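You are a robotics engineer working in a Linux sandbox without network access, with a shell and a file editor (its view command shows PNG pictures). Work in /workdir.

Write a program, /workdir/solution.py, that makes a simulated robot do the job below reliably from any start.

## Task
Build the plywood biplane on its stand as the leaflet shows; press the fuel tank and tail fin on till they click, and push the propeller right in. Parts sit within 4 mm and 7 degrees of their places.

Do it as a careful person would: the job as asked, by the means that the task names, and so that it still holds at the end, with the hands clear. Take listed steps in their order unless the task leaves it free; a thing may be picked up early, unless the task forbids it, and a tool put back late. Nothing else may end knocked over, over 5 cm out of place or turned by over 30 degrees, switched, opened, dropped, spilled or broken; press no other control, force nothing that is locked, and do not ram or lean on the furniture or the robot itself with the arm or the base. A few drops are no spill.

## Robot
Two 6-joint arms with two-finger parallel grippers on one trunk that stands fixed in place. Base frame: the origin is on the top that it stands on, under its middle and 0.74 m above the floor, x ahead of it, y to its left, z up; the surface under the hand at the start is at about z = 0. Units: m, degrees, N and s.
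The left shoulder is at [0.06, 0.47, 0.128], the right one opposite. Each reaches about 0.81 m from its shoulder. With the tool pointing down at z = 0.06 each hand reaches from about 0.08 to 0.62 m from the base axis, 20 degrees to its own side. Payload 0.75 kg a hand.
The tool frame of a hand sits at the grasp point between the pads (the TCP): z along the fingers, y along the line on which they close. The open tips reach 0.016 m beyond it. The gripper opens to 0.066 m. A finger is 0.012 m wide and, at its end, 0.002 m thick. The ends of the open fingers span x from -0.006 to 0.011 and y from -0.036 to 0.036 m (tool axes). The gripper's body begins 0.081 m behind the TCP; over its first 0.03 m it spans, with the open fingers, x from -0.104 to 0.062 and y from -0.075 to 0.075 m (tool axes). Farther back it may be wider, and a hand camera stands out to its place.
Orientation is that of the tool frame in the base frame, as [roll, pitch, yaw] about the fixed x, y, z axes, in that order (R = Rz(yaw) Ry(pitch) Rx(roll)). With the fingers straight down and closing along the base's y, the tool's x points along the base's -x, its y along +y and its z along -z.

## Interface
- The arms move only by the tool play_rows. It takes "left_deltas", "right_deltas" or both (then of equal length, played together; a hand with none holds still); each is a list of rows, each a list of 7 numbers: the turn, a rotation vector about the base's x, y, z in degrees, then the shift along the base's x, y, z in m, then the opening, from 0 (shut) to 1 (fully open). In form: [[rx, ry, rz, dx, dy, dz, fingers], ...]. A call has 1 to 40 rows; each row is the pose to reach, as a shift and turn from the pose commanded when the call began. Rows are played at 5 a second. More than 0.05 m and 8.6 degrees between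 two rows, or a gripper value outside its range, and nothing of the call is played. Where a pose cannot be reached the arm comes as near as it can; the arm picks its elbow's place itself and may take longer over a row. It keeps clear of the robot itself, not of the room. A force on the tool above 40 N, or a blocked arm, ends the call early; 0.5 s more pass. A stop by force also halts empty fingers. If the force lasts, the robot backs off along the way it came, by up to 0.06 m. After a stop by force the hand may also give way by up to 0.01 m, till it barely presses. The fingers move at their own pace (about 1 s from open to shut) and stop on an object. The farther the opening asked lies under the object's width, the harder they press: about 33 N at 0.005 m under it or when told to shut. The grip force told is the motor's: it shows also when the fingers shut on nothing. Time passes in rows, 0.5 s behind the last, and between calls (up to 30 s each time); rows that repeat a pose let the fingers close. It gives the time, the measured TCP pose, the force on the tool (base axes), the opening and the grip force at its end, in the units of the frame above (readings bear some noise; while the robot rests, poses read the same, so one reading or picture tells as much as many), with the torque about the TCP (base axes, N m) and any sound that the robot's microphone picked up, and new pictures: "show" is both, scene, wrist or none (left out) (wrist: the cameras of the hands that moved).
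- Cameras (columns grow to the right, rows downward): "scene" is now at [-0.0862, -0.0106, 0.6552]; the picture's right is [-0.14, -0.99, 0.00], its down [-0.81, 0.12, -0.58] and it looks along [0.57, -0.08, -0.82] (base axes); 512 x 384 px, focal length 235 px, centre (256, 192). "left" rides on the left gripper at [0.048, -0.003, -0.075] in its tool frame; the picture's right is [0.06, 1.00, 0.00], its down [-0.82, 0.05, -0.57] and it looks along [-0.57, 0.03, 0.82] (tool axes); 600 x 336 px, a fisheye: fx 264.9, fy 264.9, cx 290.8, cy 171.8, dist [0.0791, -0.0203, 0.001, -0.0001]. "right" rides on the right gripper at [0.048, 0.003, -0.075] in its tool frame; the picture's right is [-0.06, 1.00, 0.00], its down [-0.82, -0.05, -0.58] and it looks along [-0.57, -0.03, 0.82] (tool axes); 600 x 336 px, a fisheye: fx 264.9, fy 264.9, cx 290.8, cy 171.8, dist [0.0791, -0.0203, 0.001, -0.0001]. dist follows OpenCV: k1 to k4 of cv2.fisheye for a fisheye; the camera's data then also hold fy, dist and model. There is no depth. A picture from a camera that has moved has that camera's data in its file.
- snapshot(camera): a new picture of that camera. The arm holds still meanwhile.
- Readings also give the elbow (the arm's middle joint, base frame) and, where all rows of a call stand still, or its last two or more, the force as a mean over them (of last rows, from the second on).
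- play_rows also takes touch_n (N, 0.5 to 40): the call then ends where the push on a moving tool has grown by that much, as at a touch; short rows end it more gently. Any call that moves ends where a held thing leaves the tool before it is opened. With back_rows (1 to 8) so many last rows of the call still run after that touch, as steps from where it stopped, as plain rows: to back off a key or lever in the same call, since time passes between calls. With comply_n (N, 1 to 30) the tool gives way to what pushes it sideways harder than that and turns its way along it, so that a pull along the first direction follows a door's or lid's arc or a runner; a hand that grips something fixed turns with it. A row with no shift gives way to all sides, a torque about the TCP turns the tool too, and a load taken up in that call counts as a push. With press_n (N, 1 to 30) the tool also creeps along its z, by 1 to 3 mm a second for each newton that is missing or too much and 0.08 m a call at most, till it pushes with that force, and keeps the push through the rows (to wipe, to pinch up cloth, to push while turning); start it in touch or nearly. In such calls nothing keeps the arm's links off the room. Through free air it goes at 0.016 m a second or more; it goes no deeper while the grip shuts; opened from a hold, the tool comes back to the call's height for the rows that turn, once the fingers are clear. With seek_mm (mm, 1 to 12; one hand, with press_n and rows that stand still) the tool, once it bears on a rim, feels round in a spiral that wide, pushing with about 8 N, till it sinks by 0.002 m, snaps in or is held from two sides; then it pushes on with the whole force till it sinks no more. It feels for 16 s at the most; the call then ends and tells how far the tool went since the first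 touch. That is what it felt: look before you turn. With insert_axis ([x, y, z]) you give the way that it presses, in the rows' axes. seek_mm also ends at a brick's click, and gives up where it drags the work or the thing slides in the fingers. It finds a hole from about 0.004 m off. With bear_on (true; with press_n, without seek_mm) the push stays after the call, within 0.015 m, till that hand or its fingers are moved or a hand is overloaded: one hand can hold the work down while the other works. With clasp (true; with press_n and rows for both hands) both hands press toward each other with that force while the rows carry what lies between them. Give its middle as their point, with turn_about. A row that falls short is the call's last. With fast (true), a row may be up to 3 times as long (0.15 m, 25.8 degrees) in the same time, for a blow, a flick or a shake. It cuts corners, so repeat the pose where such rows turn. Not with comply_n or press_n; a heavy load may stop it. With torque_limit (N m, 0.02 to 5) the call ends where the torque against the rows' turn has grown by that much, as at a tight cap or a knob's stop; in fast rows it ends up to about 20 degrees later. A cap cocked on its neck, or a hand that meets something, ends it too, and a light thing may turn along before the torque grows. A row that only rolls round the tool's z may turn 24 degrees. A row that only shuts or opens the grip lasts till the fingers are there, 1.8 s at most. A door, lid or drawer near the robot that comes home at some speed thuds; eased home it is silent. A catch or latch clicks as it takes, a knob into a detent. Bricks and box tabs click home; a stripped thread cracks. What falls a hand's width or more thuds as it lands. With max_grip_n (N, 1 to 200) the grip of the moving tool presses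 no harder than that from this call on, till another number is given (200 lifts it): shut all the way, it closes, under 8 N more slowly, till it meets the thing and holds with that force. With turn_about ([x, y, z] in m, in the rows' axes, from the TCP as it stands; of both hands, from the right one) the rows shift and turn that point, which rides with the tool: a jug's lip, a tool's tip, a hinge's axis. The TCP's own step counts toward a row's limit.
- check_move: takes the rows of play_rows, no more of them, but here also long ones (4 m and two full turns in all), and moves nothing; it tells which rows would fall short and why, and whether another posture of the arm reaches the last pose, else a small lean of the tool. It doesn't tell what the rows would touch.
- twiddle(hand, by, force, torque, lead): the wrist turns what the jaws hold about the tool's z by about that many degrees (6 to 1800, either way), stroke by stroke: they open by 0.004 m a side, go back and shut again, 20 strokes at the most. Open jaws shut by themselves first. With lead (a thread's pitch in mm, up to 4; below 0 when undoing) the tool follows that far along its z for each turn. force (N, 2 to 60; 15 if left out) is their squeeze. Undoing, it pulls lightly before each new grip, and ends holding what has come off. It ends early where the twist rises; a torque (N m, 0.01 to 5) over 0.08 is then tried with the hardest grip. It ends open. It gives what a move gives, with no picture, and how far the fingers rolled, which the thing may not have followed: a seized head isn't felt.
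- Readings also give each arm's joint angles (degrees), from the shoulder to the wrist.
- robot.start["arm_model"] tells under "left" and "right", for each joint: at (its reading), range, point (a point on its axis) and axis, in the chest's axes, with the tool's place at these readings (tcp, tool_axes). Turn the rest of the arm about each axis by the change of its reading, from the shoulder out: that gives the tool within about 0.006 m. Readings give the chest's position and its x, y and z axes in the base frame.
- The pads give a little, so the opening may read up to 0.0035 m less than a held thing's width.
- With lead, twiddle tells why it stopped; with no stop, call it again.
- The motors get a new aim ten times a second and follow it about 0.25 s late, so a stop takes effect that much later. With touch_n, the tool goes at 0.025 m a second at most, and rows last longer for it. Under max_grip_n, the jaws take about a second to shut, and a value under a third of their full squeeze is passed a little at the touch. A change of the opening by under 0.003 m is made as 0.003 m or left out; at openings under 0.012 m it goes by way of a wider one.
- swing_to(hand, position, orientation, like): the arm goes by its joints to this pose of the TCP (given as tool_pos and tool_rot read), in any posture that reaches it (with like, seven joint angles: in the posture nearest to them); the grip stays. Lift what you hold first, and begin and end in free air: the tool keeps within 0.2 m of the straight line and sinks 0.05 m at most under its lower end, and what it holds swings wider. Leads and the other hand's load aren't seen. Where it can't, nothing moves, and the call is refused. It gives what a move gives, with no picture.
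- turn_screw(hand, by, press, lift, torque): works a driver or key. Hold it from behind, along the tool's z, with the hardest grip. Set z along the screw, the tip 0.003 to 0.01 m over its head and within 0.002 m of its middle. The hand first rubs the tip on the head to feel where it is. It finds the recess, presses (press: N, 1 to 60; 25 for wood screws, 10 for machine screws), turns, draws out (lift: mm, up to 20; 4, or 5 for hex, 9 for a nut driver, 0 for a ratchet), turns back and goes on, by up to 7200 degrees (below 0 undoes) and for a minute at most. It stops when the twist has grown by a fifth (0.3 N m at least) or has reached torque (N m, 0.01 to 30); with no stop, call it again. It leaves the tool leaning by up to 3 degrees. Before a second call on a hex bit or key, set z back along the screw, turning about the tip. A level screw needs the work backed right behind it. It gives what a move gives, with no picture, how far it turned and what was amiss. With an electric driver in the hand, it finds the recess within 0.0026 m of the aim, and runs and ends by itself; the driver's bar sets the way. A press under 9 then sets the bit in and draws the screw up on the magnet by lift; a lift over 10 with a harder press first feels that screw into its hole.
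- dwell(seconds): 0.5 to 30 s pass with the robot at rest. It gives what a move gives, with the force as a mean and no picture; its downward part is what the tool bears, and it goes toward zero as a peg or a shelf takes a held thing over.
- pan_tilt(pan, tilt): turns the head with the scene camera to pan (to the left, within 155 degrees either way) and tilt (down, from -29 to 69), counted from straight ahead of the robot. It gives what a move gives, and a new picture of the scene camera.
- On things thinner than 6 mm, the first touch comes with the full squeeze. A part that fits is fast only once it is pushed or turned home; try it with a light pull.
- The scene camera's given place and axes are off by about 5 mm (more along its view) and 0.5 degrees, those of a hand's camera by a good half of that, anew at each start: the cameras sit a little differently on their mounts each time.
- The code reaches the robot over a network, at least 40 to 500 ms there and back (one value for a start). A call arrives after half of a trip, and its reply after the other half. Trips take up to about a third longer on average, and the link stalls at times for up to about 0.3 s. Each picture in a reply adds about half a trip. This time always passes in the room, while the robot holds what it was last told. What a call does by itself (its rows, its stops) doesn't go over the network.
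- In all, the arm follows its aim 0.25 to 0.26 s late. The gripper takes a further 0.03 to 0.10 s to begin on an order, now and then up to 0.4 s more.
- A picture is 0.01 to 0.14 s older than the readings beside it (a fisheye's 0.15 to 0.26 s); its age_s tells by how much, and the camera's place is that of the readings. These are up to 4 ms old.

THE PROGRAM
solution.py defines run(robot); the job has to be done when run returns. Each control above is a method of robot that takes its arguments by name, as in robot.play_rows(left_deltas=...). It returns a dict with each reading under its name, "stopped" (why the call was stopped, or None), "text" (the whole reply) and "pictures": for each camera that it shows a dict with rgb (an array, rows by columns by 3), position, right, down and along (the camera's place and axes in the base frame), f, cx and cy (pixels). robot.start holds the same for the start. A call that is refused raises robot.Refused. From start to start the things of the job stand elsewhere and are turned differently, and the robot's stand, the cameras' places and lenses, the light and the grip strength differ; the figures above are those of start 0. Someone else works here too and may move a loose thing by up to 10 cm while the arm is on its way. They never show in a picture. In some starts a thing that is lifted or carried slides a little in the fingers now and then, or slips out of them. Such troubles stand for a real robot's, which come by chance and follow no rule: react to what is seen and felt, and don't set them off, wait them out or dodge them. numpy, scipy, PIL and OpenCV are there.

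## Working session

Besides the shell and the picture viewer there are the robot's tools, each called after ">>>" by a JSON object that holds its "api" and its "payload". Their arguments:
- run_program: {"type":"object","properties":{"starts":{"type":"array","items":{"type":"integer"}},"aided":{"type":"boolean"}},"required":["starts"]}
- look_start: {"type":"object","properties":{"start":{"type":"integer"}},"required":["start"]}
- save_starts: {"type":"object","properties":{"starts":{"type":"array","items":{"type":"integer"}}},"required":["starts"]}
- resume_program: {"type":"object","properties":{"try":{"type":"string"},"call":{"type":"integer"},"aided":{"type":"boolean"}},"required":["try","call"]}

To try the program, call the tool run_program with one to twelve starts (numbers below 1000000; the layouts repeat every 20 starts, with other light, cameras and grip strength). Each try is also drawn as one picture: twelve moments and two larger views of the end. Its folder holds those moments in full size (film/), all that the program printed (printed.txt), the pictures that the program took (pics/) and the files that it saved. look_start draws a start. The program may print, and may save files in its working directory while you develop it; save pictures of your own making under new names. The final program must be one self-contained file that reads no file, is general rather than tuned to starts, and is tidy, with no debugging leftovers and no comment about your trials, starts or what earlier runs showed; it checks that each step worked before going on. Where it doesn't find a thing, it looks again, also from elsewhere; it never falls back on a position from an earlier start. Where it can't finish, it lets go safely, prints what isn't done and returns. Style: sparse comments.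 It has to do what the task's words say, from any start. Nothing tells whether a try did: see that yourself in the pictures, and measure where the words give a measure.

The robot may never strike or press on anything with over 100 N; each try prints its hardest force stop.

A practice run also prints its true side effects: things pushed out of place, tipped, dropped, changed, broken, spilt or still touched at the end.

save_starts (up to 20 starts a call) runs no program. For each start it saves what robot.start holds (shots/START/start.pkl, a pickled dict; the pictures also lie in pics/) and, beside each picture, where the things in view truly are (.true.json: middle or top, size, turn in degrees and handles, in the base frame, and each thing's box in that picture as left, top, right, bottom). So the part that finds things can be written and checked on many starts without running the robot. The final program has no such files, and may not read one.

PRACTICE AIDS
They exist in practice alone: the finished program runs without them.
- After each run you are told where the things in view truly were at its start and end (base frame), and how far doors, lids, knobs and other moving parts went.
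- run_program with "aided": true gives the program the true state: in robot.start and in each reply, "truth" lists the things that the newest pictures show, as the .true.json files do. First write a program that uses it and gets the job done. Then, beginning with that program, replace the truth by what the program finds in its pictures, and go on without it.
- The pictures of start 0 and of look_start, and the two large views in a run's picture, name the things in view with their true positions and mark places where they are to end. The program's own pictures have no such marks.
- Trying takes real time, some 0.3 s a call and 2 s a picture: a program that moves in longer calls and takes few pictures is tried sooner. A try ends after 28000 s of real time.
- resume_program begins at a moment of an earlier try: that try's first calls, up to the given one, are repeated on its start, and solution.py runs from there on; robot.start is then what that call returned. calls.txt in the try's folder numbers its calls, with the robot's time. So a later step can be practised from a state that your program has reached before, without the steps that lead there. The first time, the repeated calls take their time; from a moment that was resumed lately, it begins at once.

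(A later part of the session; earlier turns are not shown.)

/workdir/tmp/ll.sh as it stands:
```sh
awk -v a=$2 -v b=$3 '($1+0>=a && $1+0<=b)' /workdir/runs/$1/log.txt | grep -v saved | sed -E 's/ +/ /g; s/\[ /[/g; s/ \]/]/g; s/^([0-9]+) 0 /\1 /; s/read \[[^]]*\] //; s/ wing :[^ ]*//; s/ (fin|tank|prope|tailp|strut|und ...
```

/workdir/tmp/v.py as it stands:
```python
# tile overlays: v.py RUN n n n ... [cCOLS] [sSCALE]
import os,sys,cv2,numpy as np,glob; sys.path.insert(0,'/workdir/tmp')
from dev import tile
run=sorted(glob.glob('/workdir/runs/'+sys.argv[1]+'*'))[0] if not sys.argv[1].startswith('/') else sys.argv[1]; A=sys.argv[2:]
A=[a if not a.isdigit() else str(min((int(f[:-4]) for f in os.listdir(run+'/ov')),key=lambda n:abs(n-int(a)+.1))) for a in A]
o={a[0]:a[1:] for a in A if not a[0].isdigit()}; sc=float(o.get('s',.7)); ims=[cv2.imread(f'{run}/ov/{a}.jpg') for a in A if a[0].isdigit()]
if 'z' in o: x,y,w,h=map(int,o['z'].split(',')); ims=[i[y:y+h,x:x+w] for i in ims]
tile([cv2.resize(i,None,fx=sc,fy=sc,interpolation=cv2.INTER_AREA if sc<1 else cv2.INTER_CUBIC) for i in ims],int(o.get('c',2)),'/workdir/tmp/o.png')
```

```bash
cd /workdir; W=170 bash tmp/ll.sh 035_start134 296 392
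```

```text
296 look *stand:0.78/16 lower:0.63/48 *fusel:0.85/184 upper:0.91/100 *tailp:0.99/107
296 DONE tailplane [-2.4 -0.8 0.3 0.3 -0.3 1.2] clicks 1
299 look stand:0.95/69 fusel:1.00/15 fusel:0.82/21 *fin:0.93/78
299 plan fin 6.0 [('left', 28, [0.0, -1.0, 8.0], [-0.9, 0.0, -0.5])]
302 look *stand:0.83/110 lower:0.85/52 fusel:0.86/27 upper:0.79/79 *fin:0.87/119
304 look *stand:0.91/108 lower:0.91/55 fusel:0.80/31 upper:0.93/79 *fin:0.84/138
308 715 took fin w 27.1 [-2.1 -0. -0.5 -0.3 -0.1 0.]
310 look *stand:0.91/52 lower:0.89/30 fusel:0.90/36 upper:0.90/55 *fin:0.88/157
310 plan fin 3.9 [('left', 28, [-2.0, -1.0, 8.0], [-0.9, -0.0, -0.5])]
312 look *stand:0.97/35 fusel:0.93/67 lower:0.87/46 *fusel:0.78/28 upper:0.94/131 *fin:0.95/163
312 stage [-2.6 2.6 14. 1. 0. 0. 0.] seen [0.6 5.2 40.] rot [0.3 -2.8 0.1] S [342.2 57.]
314 look *stand:0.95/36 fusel:0.98/61 lower:0.89/56 *fusel:0.87/34 upper:0.96/133 *fin:0.95/164
314 stage [-2.6 2.6 14. 1. 0. 0. 0.] seen [-2. 1.8 14.5] rot [-0.3 -0.5 -0.4] S [342.3 57.]
316 look *stand:0.96/41 fusel:0.99/47 lower:0.94/56 *fusel:0.72/37 upper:0.92/146 *fin:0.93/165
316 stage [-2.6 2.6 4. 1. 0. 0. 0.] seen [-1.9 2.7 3.5] rot [-0.1 -0.2 0.1] S [342.3 57.]
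319 look *stand:0.97/45 fusel:0.97/48 lower:0.96/78 *fusel:0.74/49 upper:0.88/160 *fin:0.91/165
319 stage [0.6 -0.6 -1. 1. 0.2 -0.2 -2.] seen [-1.5 3.1 -1.8] rot [0. -0.1 0.4] S [343. 56.6]
321 look *stand:0.98/47 fusel:0.98/45 lower:0.97/61 *fusel:0.80/61 upper:0.88/154 *fin:0.92/167
321 stage [2.6 -2.6 -1. 1. 0.2 -0.2 -2.] seen [0.5 -0.5 -4.4] rot [0.3 -0.3 0.2] S [343.2 56.4]
323 look *stand:0.93/40 fusel:0.97/26 lower:0.92/68 *fusel:0.76/85 upper:0.90/157 *fin:0.90/176
323 stage [0.3 -0.2 -4.9 0. 0.1 -0.1 -2.] seen [0.4 -0.2 -10.] rot [0.8 0.8 -0.7] S [343. 56.9]
326 759 !! play_rows stops so far: 1, the hardest at 40 N | stopped in row 5 (left hand): the force on the tool passed its limit at 40 N (the readings are from after the 
326 759 TROUBLE a move ended early: stopped in row 5 (left hand): the force on the tool passed its limit at 40 N (the readings are from after the stop); the commanded pos
326 759 > recover fin
329 765 > look_over
331 771 look stand:0.94/22 fusel:0.96/58 lower:0.97/14 fusel:0.78/24 upper:0.91/37
332 look stand:0.91/88 lower:0.78/71 fusel:0.75/85 upper:0.91/92 *fin:0.89/166
332 plan fin 5.1 [('left', 28, [-2.0, -1.0, 5.0], [-0.9, -0.0, -0.5])]
334 look *stand:0.97/30 fusel:0.90/40 lower:0.84/49 *fusel:0.75/58 upper:0.92/157 *fin:0.97/163
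334 stage [-2.6 -2.6 14. 1. 0. 0. 0.] seen [-2.7 0.1 36.7] rot [-0.8 -4. 0.4] S [342.9 57.2]
336 look *stand:1.00/34 fusel:0.93/22 lower:0.88/55 *fusel:0.79/72 upper:0.90/155 *fin:0.98/167
336 stage [-2.6 -2.6 14. 1. 0. 0. 0.] seen [-3.2 -1.1 15.] rot [-0.4 -0.2 -0.2] S [342.8 57.2]
338 look *stand:0.99/40 fusel:0.90/13 lower:0.90/56 *fusel:0.79/84 upper:0.94/122 *fin:0.98/167
338 stage [-2.6 -2.6 4. 1. 0. 0. 0.] seen [-2.2 -1.3 3.1] rot [-0. -0.3 0.] S [342.8 57.2]
341 look *stand:0.99/43 lower:0.89/56 *fusel:0.78/86 upper:0.94/116 *fin:0.98/167
341 stage [0.6 0.6 -1. 1. 0.2 0.2 -2.] seen [-1.8 -2.7 -0.2] rot [0.2 -1.1 0.6] S [342.4 57.1]
343 look *stand:0.92/45 fusel:0.93/12 lower:0.92/55 *fusel:0.81/87 upper:0.93/118 *fin:0.98/166
343 stage [2.6 2.6 -1. 1. 0.2 0.2 -2.] seen [-1.2 -1.5 -0.4] rot [-0.2 -1.4 0.5] S [341.9 57.1]
345 look *stand:0.91/44 lower:0.92/46 *fusel:0.76/107 upper:0.92/119 *fin:0.95/166
345 stage [4.6 4.6 -1. 1. 0.2 0.2 -2.] seen [1. 0.1 -1.3] rot [0.6 -0.6 1.7] S [340. 57.1]
347 look *stand:0.93/47 lower:0.91/53 *fusel:0.78/106 upper:0.90/116 *fin:0.92/166
347 stage [4.6 5.3 -1. 1. 0.2 0.2 -2.] seen [0.8 0.2 -1.5] rot [1. -2.9 1.4] S [338.9 58.4]
349 look *stand:0.96/37 fusel:0.95/43 lower:0.94/51 *fusel:0.77/47 upper:0.92/134 *fin:0.81/165
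349 stage [0 0 10 0 0 0 0] seen [9.7 7.9 8.6] rot [-2.6 5.8 -1.8] S [339.6 58.3]
349 > withdraw fin 
351 look *stand:0.95/38 fusel:0.97/67 lower:0.91/59 *fusel:0.81/49 upper:0.92/169 *fin:0.96/166
351 stage [-2.6 2.6 14. 1. 0. 0. 0.] seen [-1.6 0.9 11.2] rot [0.2 -0.2 0.6] S [339.3 58.1]
353 look *stand:0.91/42 fusel:0.95/59 lower:0.95/58 *fusel:0.79/43 upper:0.88/142 *fin:0.95/165
353 stage [-2.6 2.6 4. 1. 0. 0. 0.] seen [-1.6 1.5 3.] rot [-0. -0.5 -0.1] S [339.2 58.1]
356 look *stand:0.99/43 fusel:0.96/54 lower:0.96/73 *fusel:0.82/51 upper:0.92/154 *fin:0.96/165
356 stage [0.6 -0.6 -1. 1. 0.2 -0.2 -2.] seen [-1.5 3.1 -1.7] rot [-0.2 -0.2 0.5] S [340. 57.9]
358 look *stand:0.98/47 fusel:0.98/55 lower:0.96/56 *fusel:0.81/65 upper:0.93/157 *fin:0.94/166
358 stage [2.6 -2.6 -1. 1. 0.2 -0.2 -2.] seen [0.7 -0.2 -3.6] rot [0.1 -0.3 0.2] S [339.8 58.3]
360 look *stand:0.92/36 fusel:0.91/27 lower:0.95/47 *fusel:0.72/84 upper:0.95/160 *fin:0.90/175
360 stage [0.3 -0.1 -4.1 0. 0.1 -0.1 -2.] seen [0.9 -0.2 -7.] rot [0.4 -0.6 -0.2] S [339.2 58.7]
362 look *stand:0.98/36 fusel:0.97/24 lower:0.97/57 *fusel:0.70/84 upper:0.92/161 *fin:0.92/175
362 stage [0. 0. -12. 0. -0. -0. -2.5] seen [0.5 -0.2 -9.5] rot [-0.4 -0.2 0.3] S [339.3 58.4]
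365 846 !! play_rows stops so far: 2, the hardest at 45 N | stopped in row 8 (left hand): the force on the tool passed its limit at 45 N (the readings are from after the 
365 846 TROUBLE a move ended early: stopped in row 8 (left hand): the force on the tool passed its limit at 45 N (the readings are from after the stop); the commanded pos
365 846 > recover fin
368 852 > look_over
370 858 look stand:0.98/20 fusel:0.99/55 lower:0.99/15 fusel:0.88/17 upper:0.86/36
371 look stand:0.94/81 lower:0.81/71 fusel:0.71/86 upper:0.92/83 *fin:0.91/166
371 plan fin 10.1 [('left', 28, [0.0, -1.0, 5.0], [-0.9, -0.0, -0.4]), ('right', 6, [0.0, 7.0, 33.0], [0.0, 0.7, -0.7])]
373 look *stand:0.00/0 fusel:0.98/65 *fin:0.88/164
376 look *stand:0.00/0 *fin:1.00/76
378 look *stand:0.00/0 fusel:1.00/17 *fin:0.98/90
381 887 took fin w 4.8 [0.1 -0.8 -0.2 -0.1 0.4 0.2]
386 look *stand:0.99/99 fusel:1.00/21 lower:0.86/27 fusel:0.89/39 upper:0.91/22 *fin:0.95/119
386 plan fin 5.7 [('right', 6, [-0.0, 7.0, 33.0], [-0.0, 0.7, -0.7])]
388 look *fin:0.89/122
388 TROUBLE the fuselage is not where it should be
388 > recover fin
389 908 > look_over
391 917 look stand:0.99/20 fusel:0.99/55 lower:1.00/14 fusel:0.86/19 upper:0.91/37
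392 look stand:0.99/68 fusel:0.95/83 lower:0.81/29 fusel:0.80/24 *fin:0.91/123
392 > put_down right
392 plan fin 6.5 [('right', 6, [0.0, 7.0, 33.0], [0.0, 0.7, -0.7])]
392 plan fin 5.3 [('right', 16, [0.0, -1.0, 8.0], [0.0, 1.0, -0.0]), ('left', 6, [0.0, 7.0, 33.0], [0.0, -0.3, -1.0])]
392 plan fin 6.5 [('right', 6, [0.0, 7.0, 33.0], [0.0, 0.7, -0.7])]
392 plan fin 6.5 [('right', 6, [0.0, 7.0, 33.0], [0.0, 0.7, -0.7])]
392 plan fin 6.6 [('right', 6, [0.0, 7.0, 33.0], [0.0, 0.7, -0.7])]
392 plan fin 6.7 [('right', 6, [0.0, 7.0, 33.0], [0.0, 0.7, -0.7])]
392 plan fin 6.7 [('right', 6, [0.0, 7.0, 33.0], [0.0, 0.7, -0.7])]
392 plan fin 5.5 [('right', 16, [0.0, -1.0, 8.0], [0.0, 0.7, -0.7]), ('left', 6, [0.0, 7.0, 33.0], [0.0, -0.5, -0.9])]
392 plan fin 4.9 [('right', 16, [0.0, -1.0, 8.0], [0.0, 1.0, -0.0]), ('left', 6, [0.0, 7.0, 33.0], [0.0, 0.0, -1.0])]
392 plan fin 6.5 [('right', 6, [0.0, 7.0, 33.0], [0.0, 0.7, -0.7])]
```

```bash
cd /workdir; cat src/g_plan.py
```

```text
from f_rig import *
# ---------------------------------------------------------------- grips

class Part:
    """Where a part goes on the stand, on what, and how; and where it can be gripped.

    Its mouth is the middle of the joint's leading face, of the given size; it slides on by its depth.
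    A site is (axis along which the fingers close, width, middle, cost of fitting the part with that grip).
    Its spot is (point, axes along which the fingertips may be open, opening) for pressing it down.
    """

    def __init__(self, place, on, depth, mouth, size, male, spot, sites, alike=(pose(),), axes=np.eye(3)):
        self.place, self.depth, self.size = pose(p=np.array(place) * MM), depth * MM, np.array(size) * MM
        self.mouth, self.on, self.male, self.sites, self.alike = pose(axes, np.array(mouth) * MM), on, male, sites, alike
        self.out, self.spot = axes[:, 2], spot


def wing_sites(chord):
    return ([(Y, chord, (x, 0, z), abs(x) / 20 + abs(z - 3) / 4) for x in (0, -25, 25, -55, 55) for z in (.7, 3, 5.3)]
            + [(Z, 6, (15, y * (chord / 2 - 7), 3), 12) for y in (-1, 1)])


def likes(height=None, ends=True):
    """The turns that leave a part looking the same: end for end, and upside down."""
    return [A @ B for A in (pose(), pose(rz(np.pi)))[:1 + ends] for B in [pose()] + ([pose(ry(np.pi), height * MM * Z)] if height else [])]


PARTS = {
    'undercarriage': Part((0, -26, 8), 'stand', 12, (0, 0, 0), (24, 6), True, ((0, 0, 71), (X, Y), 0),
                          [(X, 6, (0, 0, 60), 0), (Y, 20, (0, 0, 60), .5), (X, 30, (0, 0, 49), .3), (Y, 36, (0, 0, 49), .3),
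                           (Y, 6, (0, 0, 20), 1), (Y, 6, (23, 0, 30), 2), (Y, 6, (-23, 0, 30), 2)], likes()),
    'lower wing': Part((0, -26, 60), 'undercarriage', 19, (0, 0, 0), (6, 19), False, ((0, 0, 6), (X,), 18), wing_sites(42), likes(6)),
    'fuselage': Part((0, 2.9, 66), 'undercarriage', 13, (0, -28.9, 0), (6, 19), False, ((0, 9, 25.7), (X, Y), 0),
                     [(X, 18.5, (0, y, z), abs(y + 25) / 25) for y, z in ((-62, 22), (-29, 24), (-10, 22), (10, 17), (35, 20))]
                     + [(X, 6, (0, -28.9, 46), .7), (Y, 20, (0, -28.9, 60), 6), (Z, 34.7, (0, -60, 17.3), 12)]),
    'strut': Part((78, -26, 60), 'lower wing', 6, (0, 0, 0), (6, 25), True, ((0, 0, 64), (Y,), 0),
                  [(X, 6, (0, 0, 54), .5), (Y, 36, (0, 0, 52), .3), (X, 6, (0, 0, 32), 0), (Y, 36, (0, 0, 12), .3), (X, 6, (0, 0, 10), 3)], likes(64)),
    'upper wing': Part((0, -26, 118), 'fuselage', 18, (0, 0, 0), (6, 19), False, ((0, 0, 6), (X,), 22), wing_sites(48), likes(6)),
    'tank': Part((0, -26, 124), 'fuselage', 12, (0, 0, 0), (6, 19), False, ((0, 0, 12.8), (Y,), 26),
                 [(X, 20, (0, y, z), abs(y) / 9) for y in (0, -9, 9) for z in (4.3, 8.5)] + [(Y, 36, (0, 0, z), .3) for z in (4.3, 8.5)]
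                 + [(Z, 12.8, (0, y, 6.4), 9) for y in (-12, 12)], likes(12.8)),
    'tailplane': Part((0, 71, 91.7), 'fuselage', 18, (0, 0, 0), (6, 15), False, ((0, 0, 6), (X,), 16),
                      [(Y, 34, (0, 0, z), 0) for z in (.7, 5.3)] + [(Z, 6, (x, 9, 3), 3) for x in (-28, 28)], likes(6, False)),
    'fin': Part((0, 72.2, 97.7), 'fuselage', 12, (0, -1.2, 0), (6, 15), False, ((0, 5.5, 41.8), (Y,), 0),
                [(X, 6, (0, 2, 21.5), 0), (Y, 28, (0, -1.2, 8.5), .3), (X, 16, (0, -1.2, 8.5), .3), (X, 6, (0, 7, 33), 1)]),
    'propeller': Part((0, -75, 76), 'fuselage', 22, (0, 17, 10), (5, 5), True, None,
                      [(Y, 6, (x, -8.5, 10), abs(x) / 12 - 1.5) for x in (-19, 19, -32, 32)] + [(Z, 16, (x, -8.5, 10), 1) for x in (-22, 22)]
                      + [(Z, 15, (0, -12.5, 10), 1)], likes(20, False), rx(np.pi / 2)),
}
SNAPPING = 'tank', 'fin'


class Grip:
    """A pose of the tool in a part's frame."""

    def __init__(self, T, width, cost, margin=16 * MM, askew=0):
        self.T, self.width, self.cost, self.askew = T, width, cost, askew
        self.opening = min(width + margin, WIDEST)


def backed(T, distance):
    return T @ pose(p=-distance * Z)


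def grounded(name, start, grip, height):
    """The tool's pose for a grip on a loose part; fingertips that come near its underside are set at this height over it."""
    T = start @ grip.T
    low = min(apply(B, s.corners)[:, 2].min() for s, B in hand(T, grip.opening)[:2]) - apply(start, SHAPES[name].corners)[:, 2].min()
    return shifted(T, (height - low) * Z * (abs(low) < 3.5 * MM))


@functools.cache
def grips(name, tight=False):
    """The grips on a part. Those for tight places open less, and may be askew."""
    found, body = [], [(SHAPES[name], pose())]
    for (axis, width, middle, cost), angle, sign in itertools.product(PARTS[name].sites, range(-165, 181, 15), (1, -1)):
        approach = turn(axis * angle * DEG) @ (X if axis[2] else -Z)
        frame = pose(np.c_[np.cross(sign * axis, approach), sign * axis, approach], np.array(middle) * MM)
        if gap(hand(frame @ pose(p=-PAD), (width + 5) * MM), body, 2 * MM) >= 1.5 * MM:
            for askew in (0, -8, 8) if tight else (0,):
                grip = Grip(frame @ pose(rx(askew * DEG)) @ pose(p=-PAD), width * MM, cost, (8 if tight else 16) * MM, abs(askew))
                if gap(hand(grip.T, grip.opening)[:2] + hand(backed(grip.T, 12 * MM), grip.opening)[:2], body, 2 * MM) >= 1.5 * MM:
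                    found.append(grip)
    return found


def awkwardness(q):
    a = q / DEG
    return (max(55 - a[2], 0) / 25) ** 2 + (max(a[2] - 140, 0) / 20) ** 2 + (a[3] / 130) ** 2 + (max(35 - a[4], a[4] - 105, 0) / 18) ** 2 + (a[5] / 160) ** 4


def strain(arm, poses):
    """How awkward these poses are, one after the other; infinite if the arm can't take them."""
    qs = np.array([ik(arm.side, T) for T in poses])
    if not reachable(qs) or np.ptp(qs, axis=0).max() > 60 * DEG:
        return np.inf
    return max(awkwardness(q) for q in qs)


def tilted(part, corner, amount):
    """The part's pose, in its own frame, with one corner of the joint leading."""
    angles = np.where(part.size < 10 * MM, 10, 6) * corner * amount * DEG * (.7 if part is PARTS['upper wing'] else 1)
    pivot = part.mouth @ pose(p=np.r_[corner * part.size / 2, 0])
    return pivot @ pose(turn([-angles[1], angles[0], 0])) @ inv(pivot)


CORNERS = np.array([(1, 1), (-1, -1), (1, -1), (-1, 1)])


class Planner:
    """Chooses arms and grips that take a part from where it is to its place."""

    def __init__(self, rig, thing, goal, obstacles=None):
        self.rig, self.thing, self.start, self.goal, self.part = rig, thing, thing.pose(), goal, PARTS[thing.name]
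        self.obstacles = obstacles or rig.world.bodies(thing, *rig.arms)
        self.slack = 2.5 * MM * (thing.parent in rig.arms and not obstacles)
        if thing.parent is None:
            # A loose part that seems sunk into what it lies on is taken to lie on top.
            above = min(apply(self.start, thing.shape.corners), key=lambda corner: corner[2]) + 4 * MM * Z
            self.start = shifted(self.start, max(4 * MM - cast(self.obstacles, above, -Z[None])[0][0], 0) * Z)

    def cramp(self, arm, poses, width, least):
        room = .008
        for T in poses:
            room = self.rig.room(arm, ik(arm.side, T), self.obstacles, room, width)
            if room < least - self.slack:
                return np.inf
        return (1 - room / .008) ** 2 * 2

    def picking(self, arm, grip):
        T = self.start @ grip.T
        cost = np.inf if T[2, 2] > .05 else strain(arm, [T, backed(T, .05), shifted(T, .04 * Z)]) * .6 + (1 + T[2, 2]) * 1.5
        if cost == np.inf:
            return cost
        if self.thing.parent in (None, *self.rig.arms):
            T = grounded(self.thing.name, self.start, grip, 2 * MM)
        return cost + self.cramp(arm, [T, backed(T, .02), backed(T, .05)], grip.opening, 1.2 * MM)

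    def blinded(self, arm, grip, poses):
        """The cost of something coming close to the camera, or between it and the part."""
        eyes = np.array([apply(T, arm.camera.T[:3, 3]) for T in poses])
        cost = 7 * (1 - min(shape.nearest(apply(inv(B), eyes), .04) for shape, B in self.obstacles) / .04)
        for eye, T in zip(eyes, poses) if cost else ():
            rays = apply(T @ inv(grip.T), self.thing.shape.skin[::7]) - eye
            cost += 8 * (cast(self.obstacles, eye - 4 * MM * Z, rays / norm(rays, axis=1)[:, None])[0] < .05).mean()
        return cost

    def corners(self, arm, grip, goal):
        entry = goal @ pose(p=self.part.out * self.part.depth)
        found = []
        for corner in CORNERS:
            T = entry @ tilted(self.part, corner, 1) @ grip.T
            # Feeling upward for the hole in the nose would lift the model out of its joints.
            cost = strain(arm, [T, goal @ grip.T, shifted(T, goal[:3, :3] @ self.part.out * .02)]) + 3 * (self.part.mouth[2, :2] @ corner > .5)
            if cost < np.inf:
                found.append((cost + self.cramp(arm, [T], grip.width, 2 * MM) + self.blinded(arm, grip, [T, goal @ grip.T]), corner))
        return sorted((f for f in found if f[0] < np.inf), key=lambda f: f[0])

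    def seating(self, arm, grip, alike):
        """The cost of fitting the part with this grip, turned as one of its likes."""
        T = self.goal @ alike @ grip.T
        if T[2, 2] > .05 or strain(arm, [T, backed(T, .04)]) == np.inf:
            return np.inf
        cost = grip.cost + (1 + T[2, 2]) * 3 + 2 * (alike[2, 2] < 0)
        cost += self.cramp(arm, [T], grip.width + 5 * MM, .5 * MM)
        cost += cost < np.inf and self.cramp(arm, [backed(T, .015), backed(T, .04)], grip.width + 10 * MM, 2 * MM)
        corners = self.corners(arm, Grip(alike @ grip.T, grip.width, 0), self.goal) if cost < np.inf else []
        return cost + corners[0][0] + .2 * (4 - len(corners)) if corners else np.inf

    def best_seating(self, arm, grip):
        return min(((self.seating(arm, grip, alike), alike) for alike in self.part.alike), key=lambda s: s[0])

    @staticmethod
    def apart(first, second):
        """Whether two hands can hold the part together, and come and go."""
        a, b = first.T, second.T
        if a[:3, 2] @ b[:3, 2] > .5:
            return False
        holding = hand(a, first.width), hand(b, second.width)
        moving = [hand(g.T, g.width + .012) + hand(backed(g.T, .02), g.width + .012) for g in (first, second)]
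        return all(gap(x, y, .006) >= .005 for x, y in ((moving[0], holding[1]), (moving[1], holding[0])))

    def meeting(self, giver, first, second):
        """A pose of the part at which one hand can pass it to the other."""
        taker, rng = self.rig.other(giver), self.rig.rng
        across = unit(first.T[:3, 2] - second.T[:3, 2]) * (1 if giver.side == 'right' else -1)
        base = turn(unit(np.cross(across, Y)) * np.arccos(np.clip(across @ Y, -1, 1)))
        middle, options = (first.T[:3, 3] + second.T[:3, 3]) / 2, []
        for _ in range(500):
            R = turn(rng.normal(size=3) * .35) @ ry(rng.uniform(-np.pi, np.pi)) @ base
            spot = rng.uniform([.12, -.25, .07], [.42, .25, .26])
            H = pose(R, spot - R @ middle)
            cost = strain(giver, [H @ first.T, backed(H @ first.T, .04)])
            cost += cost < np.inf and strain(taker, [H @ second.T, backed(H @ second.T, .05)])
            if cost < np.inf:
                options.append((cost * .5 + spot[2] * 6 + 1.5 * np.exp(-(norm(spot[:2] - self.goal[:2, 3]) / .13) ** 2), H))
        for cost, H in sorted(options, key=lambda o: o[0])[:60]:
            qs = [ik(giver.side, H @ first.T), ik(taker.side, H @ second.T)]
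            if all(self.rig.room(arm, ik(arm.side, T), self.obstacles, .021, WIDEST, load, q) > .02 for arm, T, load, q in (
                    (giver, H @ first.T, (self.thing.shape, inv(first.T)), None), (giver, backed(H @ first.T, .05), None, qs[1]),
                    (taker, H @ second.T, None, None), (taker, backed(H @ second.T, .05), None, qs[0]))):
                return cost, H
        return np.inf, None

    def picks(self, tight, avoid=()):
        """The ways to pick the part up as (cost, arm, grip), the best first."""
        self.rig.boldness = 6 * MM * tight
        found = [(self.picking(arm, grip) + grip.askew / 8 + avoid.count((arm, grip)), arm, grip)
                 for arm in self.rig.arms for grip in grips(self.thing.name, tight)]
        return sorted((f for f in found if f[0] < np.inf), key=lambda f: f[0])

    def pinches(self):
        """Some rough grips from above, wherever the fingers can span the part, as (arm, grip)."""
        skin, centre, found = apply(self.start, self.thing.shape.skin), self.thing.centre(), []
        for point, yaw, lean in itertools.product([centre, *(.4 * centre + .6 * skin[::len(skin) // 15])], range(0, 360, 15), (-20, 0, 20)):
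            R, local = rz(yaw * DEG) @ DOWN @ ry(lean * DEG), (skin - point) @ rz(yaw * DEG)
            span = local[abs(local[:, 0]) < 8 * MM, 1]
            if len(span) and np.ptp(span) < .057:
                middle = np.r_[(point + R[:, 1] * (span.min() + span.max()) / 2)[:2], skin[:, 2].min() + 7 * MM]
                T = pose(R, middle - R @ PAD)
                found += [(norm(middle - centre) / .005 + np.ptp(span) / .02 + strain(arm, [T]), arm, Grip(inv(self.start) @ T, np.ptp(span), 0, 9 * MM))
                          for arm in self.rig.arms]
        return list(itertools.islice(((arm, grip) for _, arm, grip in sorted(found, key=lambda f: f[0]) if self.picking(arm, grip) < np.inf
                                      and gap(hand(grip.T, grip.opening), [(self.thing.shape, pose())], MM) >= MM), 8))

    def ends(self):
        found = [(self.best_seating(arm, grip)[0], arm, grip) for arm in self.rig.arms for grip in grips(self.thing.name)]
        return [f for f in found if f[0] < np.inf]

    def plan(self, starts):
        """The least cost from one of the starts on, and a list of (arm, grip, where that grip is taken)."""
        plans = [(cost + self.best_seating(arm, grip)[0], [(arm, grip, None)]) for cost, arm, grip in starts]
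        best = min(plans, key=lambda p: p[0], default=(np.inf, None))
        if best[0] > 7 and starts:
            pairs = sorted(((a[0] + b[0] + 3, a, b) for a in starts for b in self.ends if a[1] is not b[1]), key=lambda p: p[0])
            tried = 0
            for cost, (_, giver, first), (_, taker, second) in pairs[:1500]:
                if cost + 1.5 > best[0] or tried > 25:
                    break
                if self.apart(first, second):
                    tried += 1
                    extra, H = self.meeting(giver, first, second)
                    if cost + extra < best[0]:
                        best = cost + extra, [(giver, first, None), (taker, second, H)]
        return best if best[0] < np.inf else (np.inf, None)
```

```bash
cd /workdir; export OMP_NUM_THREADS=1; python3 tmp/v.py 035_start134 323 331 362 370 386 388 391 c3 s0.6;  W=170 bash tmp/ll.sh 035_start134 393 500 | grep -v 'plan ' | head -90
```

```text
399 look stand:0.97/103 fusel:0.96/156 lower:0.98/37 fusel:0.77/52 upper:0.81/36 *fin:0.97/79
402 look *stand:0.00/0 fusel:1.00/106 *fin:0.89/73
404 look *stand:0.00/0 fusel:1.00/105 *fin:0.87/97
408 963 took fin w 14.9 [0. -0.5 1.3 0.3 0.1 -0.1]
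410 look *stand:0.98/21 fusel:0.99/112 *fin:0.80/120
412 look *stand:0.95/67 fusel:0.93/78 *fin:0.86/102
415 look fusel:0.98/145 *fin:0.85/61
417 look fusel:0.99/151 *fin:0.87/73
421 993 took fin w 4.8 [0. 1.5 -2.4 -0.1 0.2 0.2]
426 look fusel:0.97/180 *fin:0.90/67
428 look *stand:0.96/101 fusel:0.99/30 lower:0.85/103 *fusel:0.75/30 upper:0.97/46 *fin:0.67/68
428 stage [2.6 -2.6 14. 1. 0. 0. 0.] seen [4.2 -3.8 41.] rot [-1.3 0.6 0.1] S [339.2 57.9]
430 look *stand:0.95/129 fusel:0.95/29 lower:0.91/72 *fusel:0.75/36 upper:0.91/37 *fin:0.74/69
430 stage [2.6 -2.6 14. 1. 0. 0. 0.] seen [3.9 -5.4 15.] rot [-0.2 0. 0.2] S [339.1 57.9]
432 look *stand:0.97/131 fusel:0.95/25 lower:0.92/46 *fusel:0.81/31 upper:0.95/37 *fin:0.70/70
432 stage [2.6 -2.6 4. 1. 0. 0. 0.] seen [4.3 -3. 4.7] rot [-0.1 -0.2 0.] S [339.1 57.9]
434 look *stand:0.97/129 fusel:0.97/24 lower:0.95/41 *fusel:0.80/26 upper:0.92/39 *fin:0.67/69
434 stage [2.6 -2.6 4. 1. 0. 0. 0.] seen [2.7 -2.2 4.8] rot [0.1 0.1 0.1] S [339.1 58.]
437 look *stand:0.95/132 fusel:0.99/21 lower:0.91/33 *fusel:0.71/30 upper:0.88/37 *fin:0.67/69
437 stage [-0.6 0.6 -1. 1. -0.2 0.2 -2.] seen [1.8 -1.3 -0.8] rot [1.2 0.2 -0.4] S [339.1 58.2]
439 look *stand:0.91/133 fusel:0.95/23 lower:0.91/31 *fusel:0.82/28 upper:0.94/28 *fin:0.65/69
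439 stage [-2.6 2.6 -1. 1. -0.2 0.2 -2.] seen [0.3 0.7 -1.7] rot [0.1 -0.3 -0.8] S [339. 58.]
441 look *stand:0.91/129 fusel:0.93/28 lower:0.86/28 *fusel:0.81/32 upper:0.86/29 *fin:0.69/67
441 stage [-3.7 2.7 -1. 1. -0.2 0.2 -2.] seen [-0.4 0.8 -2.8] rot [0.7 -0.1 -1.] S [338.2 60.]
443 look *stand:0.81/136 fusel:1.00/40 lower:0.92/50 *fusel:0.81/34 upper:0.83/33 *fin:0.75/68
443 stage [-0.2 0.4 -3.3 0. -0.1 0.1 -2.] seen [0. 0.8 -5.5] rot [0.3 -0.6 -0.2] S [338. 59.9]
445 look *stand:0.81/145 fusel:0.98/41 lower:0.72/43 *fusel:0.81/31 upper:0.87/33 *fin:0.75/65
445 stage [0. 0. -12. 0. -0. -0. -2.5] seen [-0.1 0.2 -10.1] rot [-0.2 -0.4 -0.7] S [338.1 60.]
446 1054 !! play_rows heard: snap | stops so far: 2, the hardest at 45 N
451 look *stand:0.87/131 fusel:1.00/20 lower:0.91/59 *fusel:0.80/52 upper:0.82/37 *fin:0.86/80
451 DONE fin [-3. -0.5 1.6 -1.1 -1. 1.3] clicks 2
455 look stand:0.98/68 fusel:0.99/261 lower:0.92/41 fusel:0.83/46 upper:0.77/49 *prope:0.98/112
458 look *stand:0.88/12 fusel:0.92/224 *prope:0.89/79
460 look fusel:0.93/217 *prope:0.94/90
463 1095 took propeller w 4.8 [-0.1 -0.1 0.4 0.2 -0. 0.]
465 look *stand:1.00/17 fusel:0.90/212 *prope:0.95/64
467 look *stand:0.96/103 fusel:0.70/80 lower:0.91/68 *fusel:0.71/45 upper:0.89/52 *prope:0.89/68
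467 stage [2.6 2.6 14. 1. 0. 0. 0.] seen [-13.3 13.8 39.4] rot [-1.8 -13.3 -2.2] S [338.1 58.2]
469 look *stand:0.88/92 fusel:0.41/109 lower:0.91/78 *fusel:0.74/34 upper:0.24/69 *prope:0.94/68
469 stage [2.6 2.6 14. 1. 0. 0. 0.] seen [4.1 2.7 12.7] rot [0.3 1.6 0.8] S [338.1 58.2]
471 look *stand:0.88/95 fusel:0.38/104 lower:0.90/81 *fusel:0.75/30 upper:0.26/61 *prope:0.90/68
471 stage [2.6 2.6 4. 1. 0. 0. 0.] seen [4.2 -1.7 4.6] rot [-0. 0.3 -0.1] S [338.2 58.2]
473 look *stand:0.91/89 fusel:0.39/104 lower:0.87/83 *fusel:0.76/27 upper:0.24/63 *prope:0.91/68
473 stage [2.6 2.6 4. 1. 0. 0. 0.] seen [3. -1.7 3.7] rot [-0.3 0.3 -0.2] S [338.2 58.2]
475 look *stand:0.91/89 fusel:0.39/104 lower:0.88/85 *fusel:0.76/26 upper:0.21/63 *prope:0.91/67
475 stage [2.6 2.6 4. 1. 0. 0. 0.] seen [2.4 -0.6 4.] rot [-0. 0.4 0.] S [338.2 58.2]
478 look *stand:0.93/77 fusel:0.37/101 lower:0.52/87 *fusel:0.68/16 upper:0.91/64 *prope:0.96/67
478 stage [-0.6 -0.6 -1. 1. -0.2 -0.2 -2.] seen [1.2 -6.8 -4.7] rot [-0.3 7.6 0.2] S [338.2 58.5]
480 look *stand:0.98/47 fusel:0.91/86 lower:0.91/91 *fusel:0.00/0 upper:0.04/52 *prope:0.93/67
480 stage [0.6 -3.4 -5.2 0. -0.1 -0.1 -2.] seen [1.2 -4.2 -4.] rot [2.7 0.9 0.7] S [338.6 59.9]
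482 look *stand:0.98/49 fusel:0.99/82 lower:0.78/65 *fusel:0.00/0 upper:0.08/65 *prope:0.80/66
482 stage [0. 0. -22. 0. -0. -0. -2.5] seen [-1.3 -2.4 -21.3] rot [1.5 -1.2 0.4] S [338.3 59.9]
486 look *stand:0.88/55 fusel:0.97/79 lower:0.54/55 *fusel:0.05/25 upper:0.13/139 *prope:0.04/79
486 TROUBLE the propeller is not where it should be
486 > recover propeller
490 look stand:0.78/75 lower:0.76/133 fusel:0.32/79 upper:0.16/237 *prope:0.16/77
490 misfit propeller [1.9 0.5 2.3 1.2]
490 > look_over
492 1160 look stand:0.67/19 fusel:1.00/55 lower:0.18/15 fusel:0.49/15 upper:0.25/41
494 look stand:0.93/103 lower:0.77/147 fusel:0.30/78 upper:0.14/180 *prope:0.32/80
494 misfit propeller [1.7 0.7 2.4 1.2]
494 > look_over
496 1174 look stand:0.65/20 fusel:1.00/55 lower:0.17/13 fusel:0.54/20 upper:0.24/42
496 1174 > search propeller
497 1175 look stand:0.69/20 fusel:1.00/55 lower:0.17/13 fusel:0.53/19 upper:0.25/41
500 look stand:0.72/41 fusel:0.61/56 lower:0.40/129 fusel:0.21/98 upper:0.13/161
500 identify propeller False [384. 6. 87.] [0.01 -0. 1.]
500 identify propeller False [384. 6. 87.] [0.01 -0. 1.]
```

View /workdir/tmp/o.png

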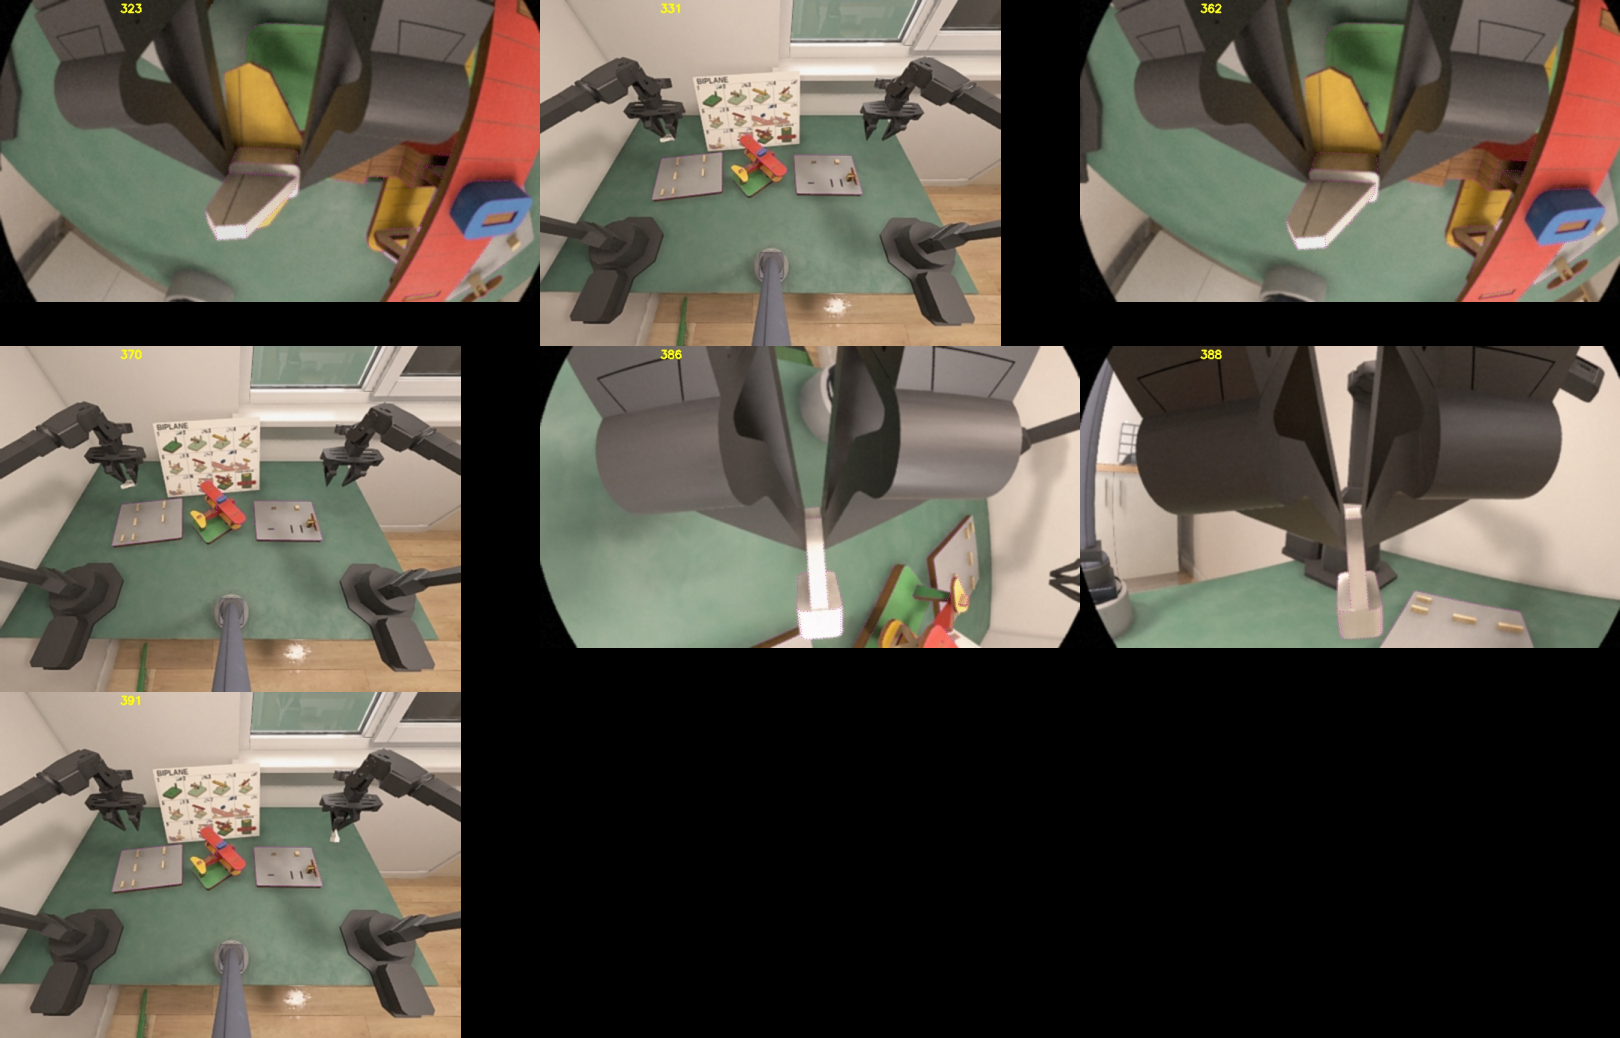

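```bash
cd /workdir; export OMP_NUM_THREADS=1; python3 tmp/v.py 035_start134 467 469 475 478 480 482 c2 s1;  grep -E '^46[0-9] .*plan|^45[0-9] .*plan' runs/035_start134/log.txt
```

```text
455 0  plan propeller 1.2  [('right', 6, [-32.0, -8.0, 10.0], [0.0, 0.0, -1.0])]
465 0  plan propeller 1.2  [('right', 6, [-31.0, -8.0, 9.0], [0.0, 0.0, -1.0])]
```

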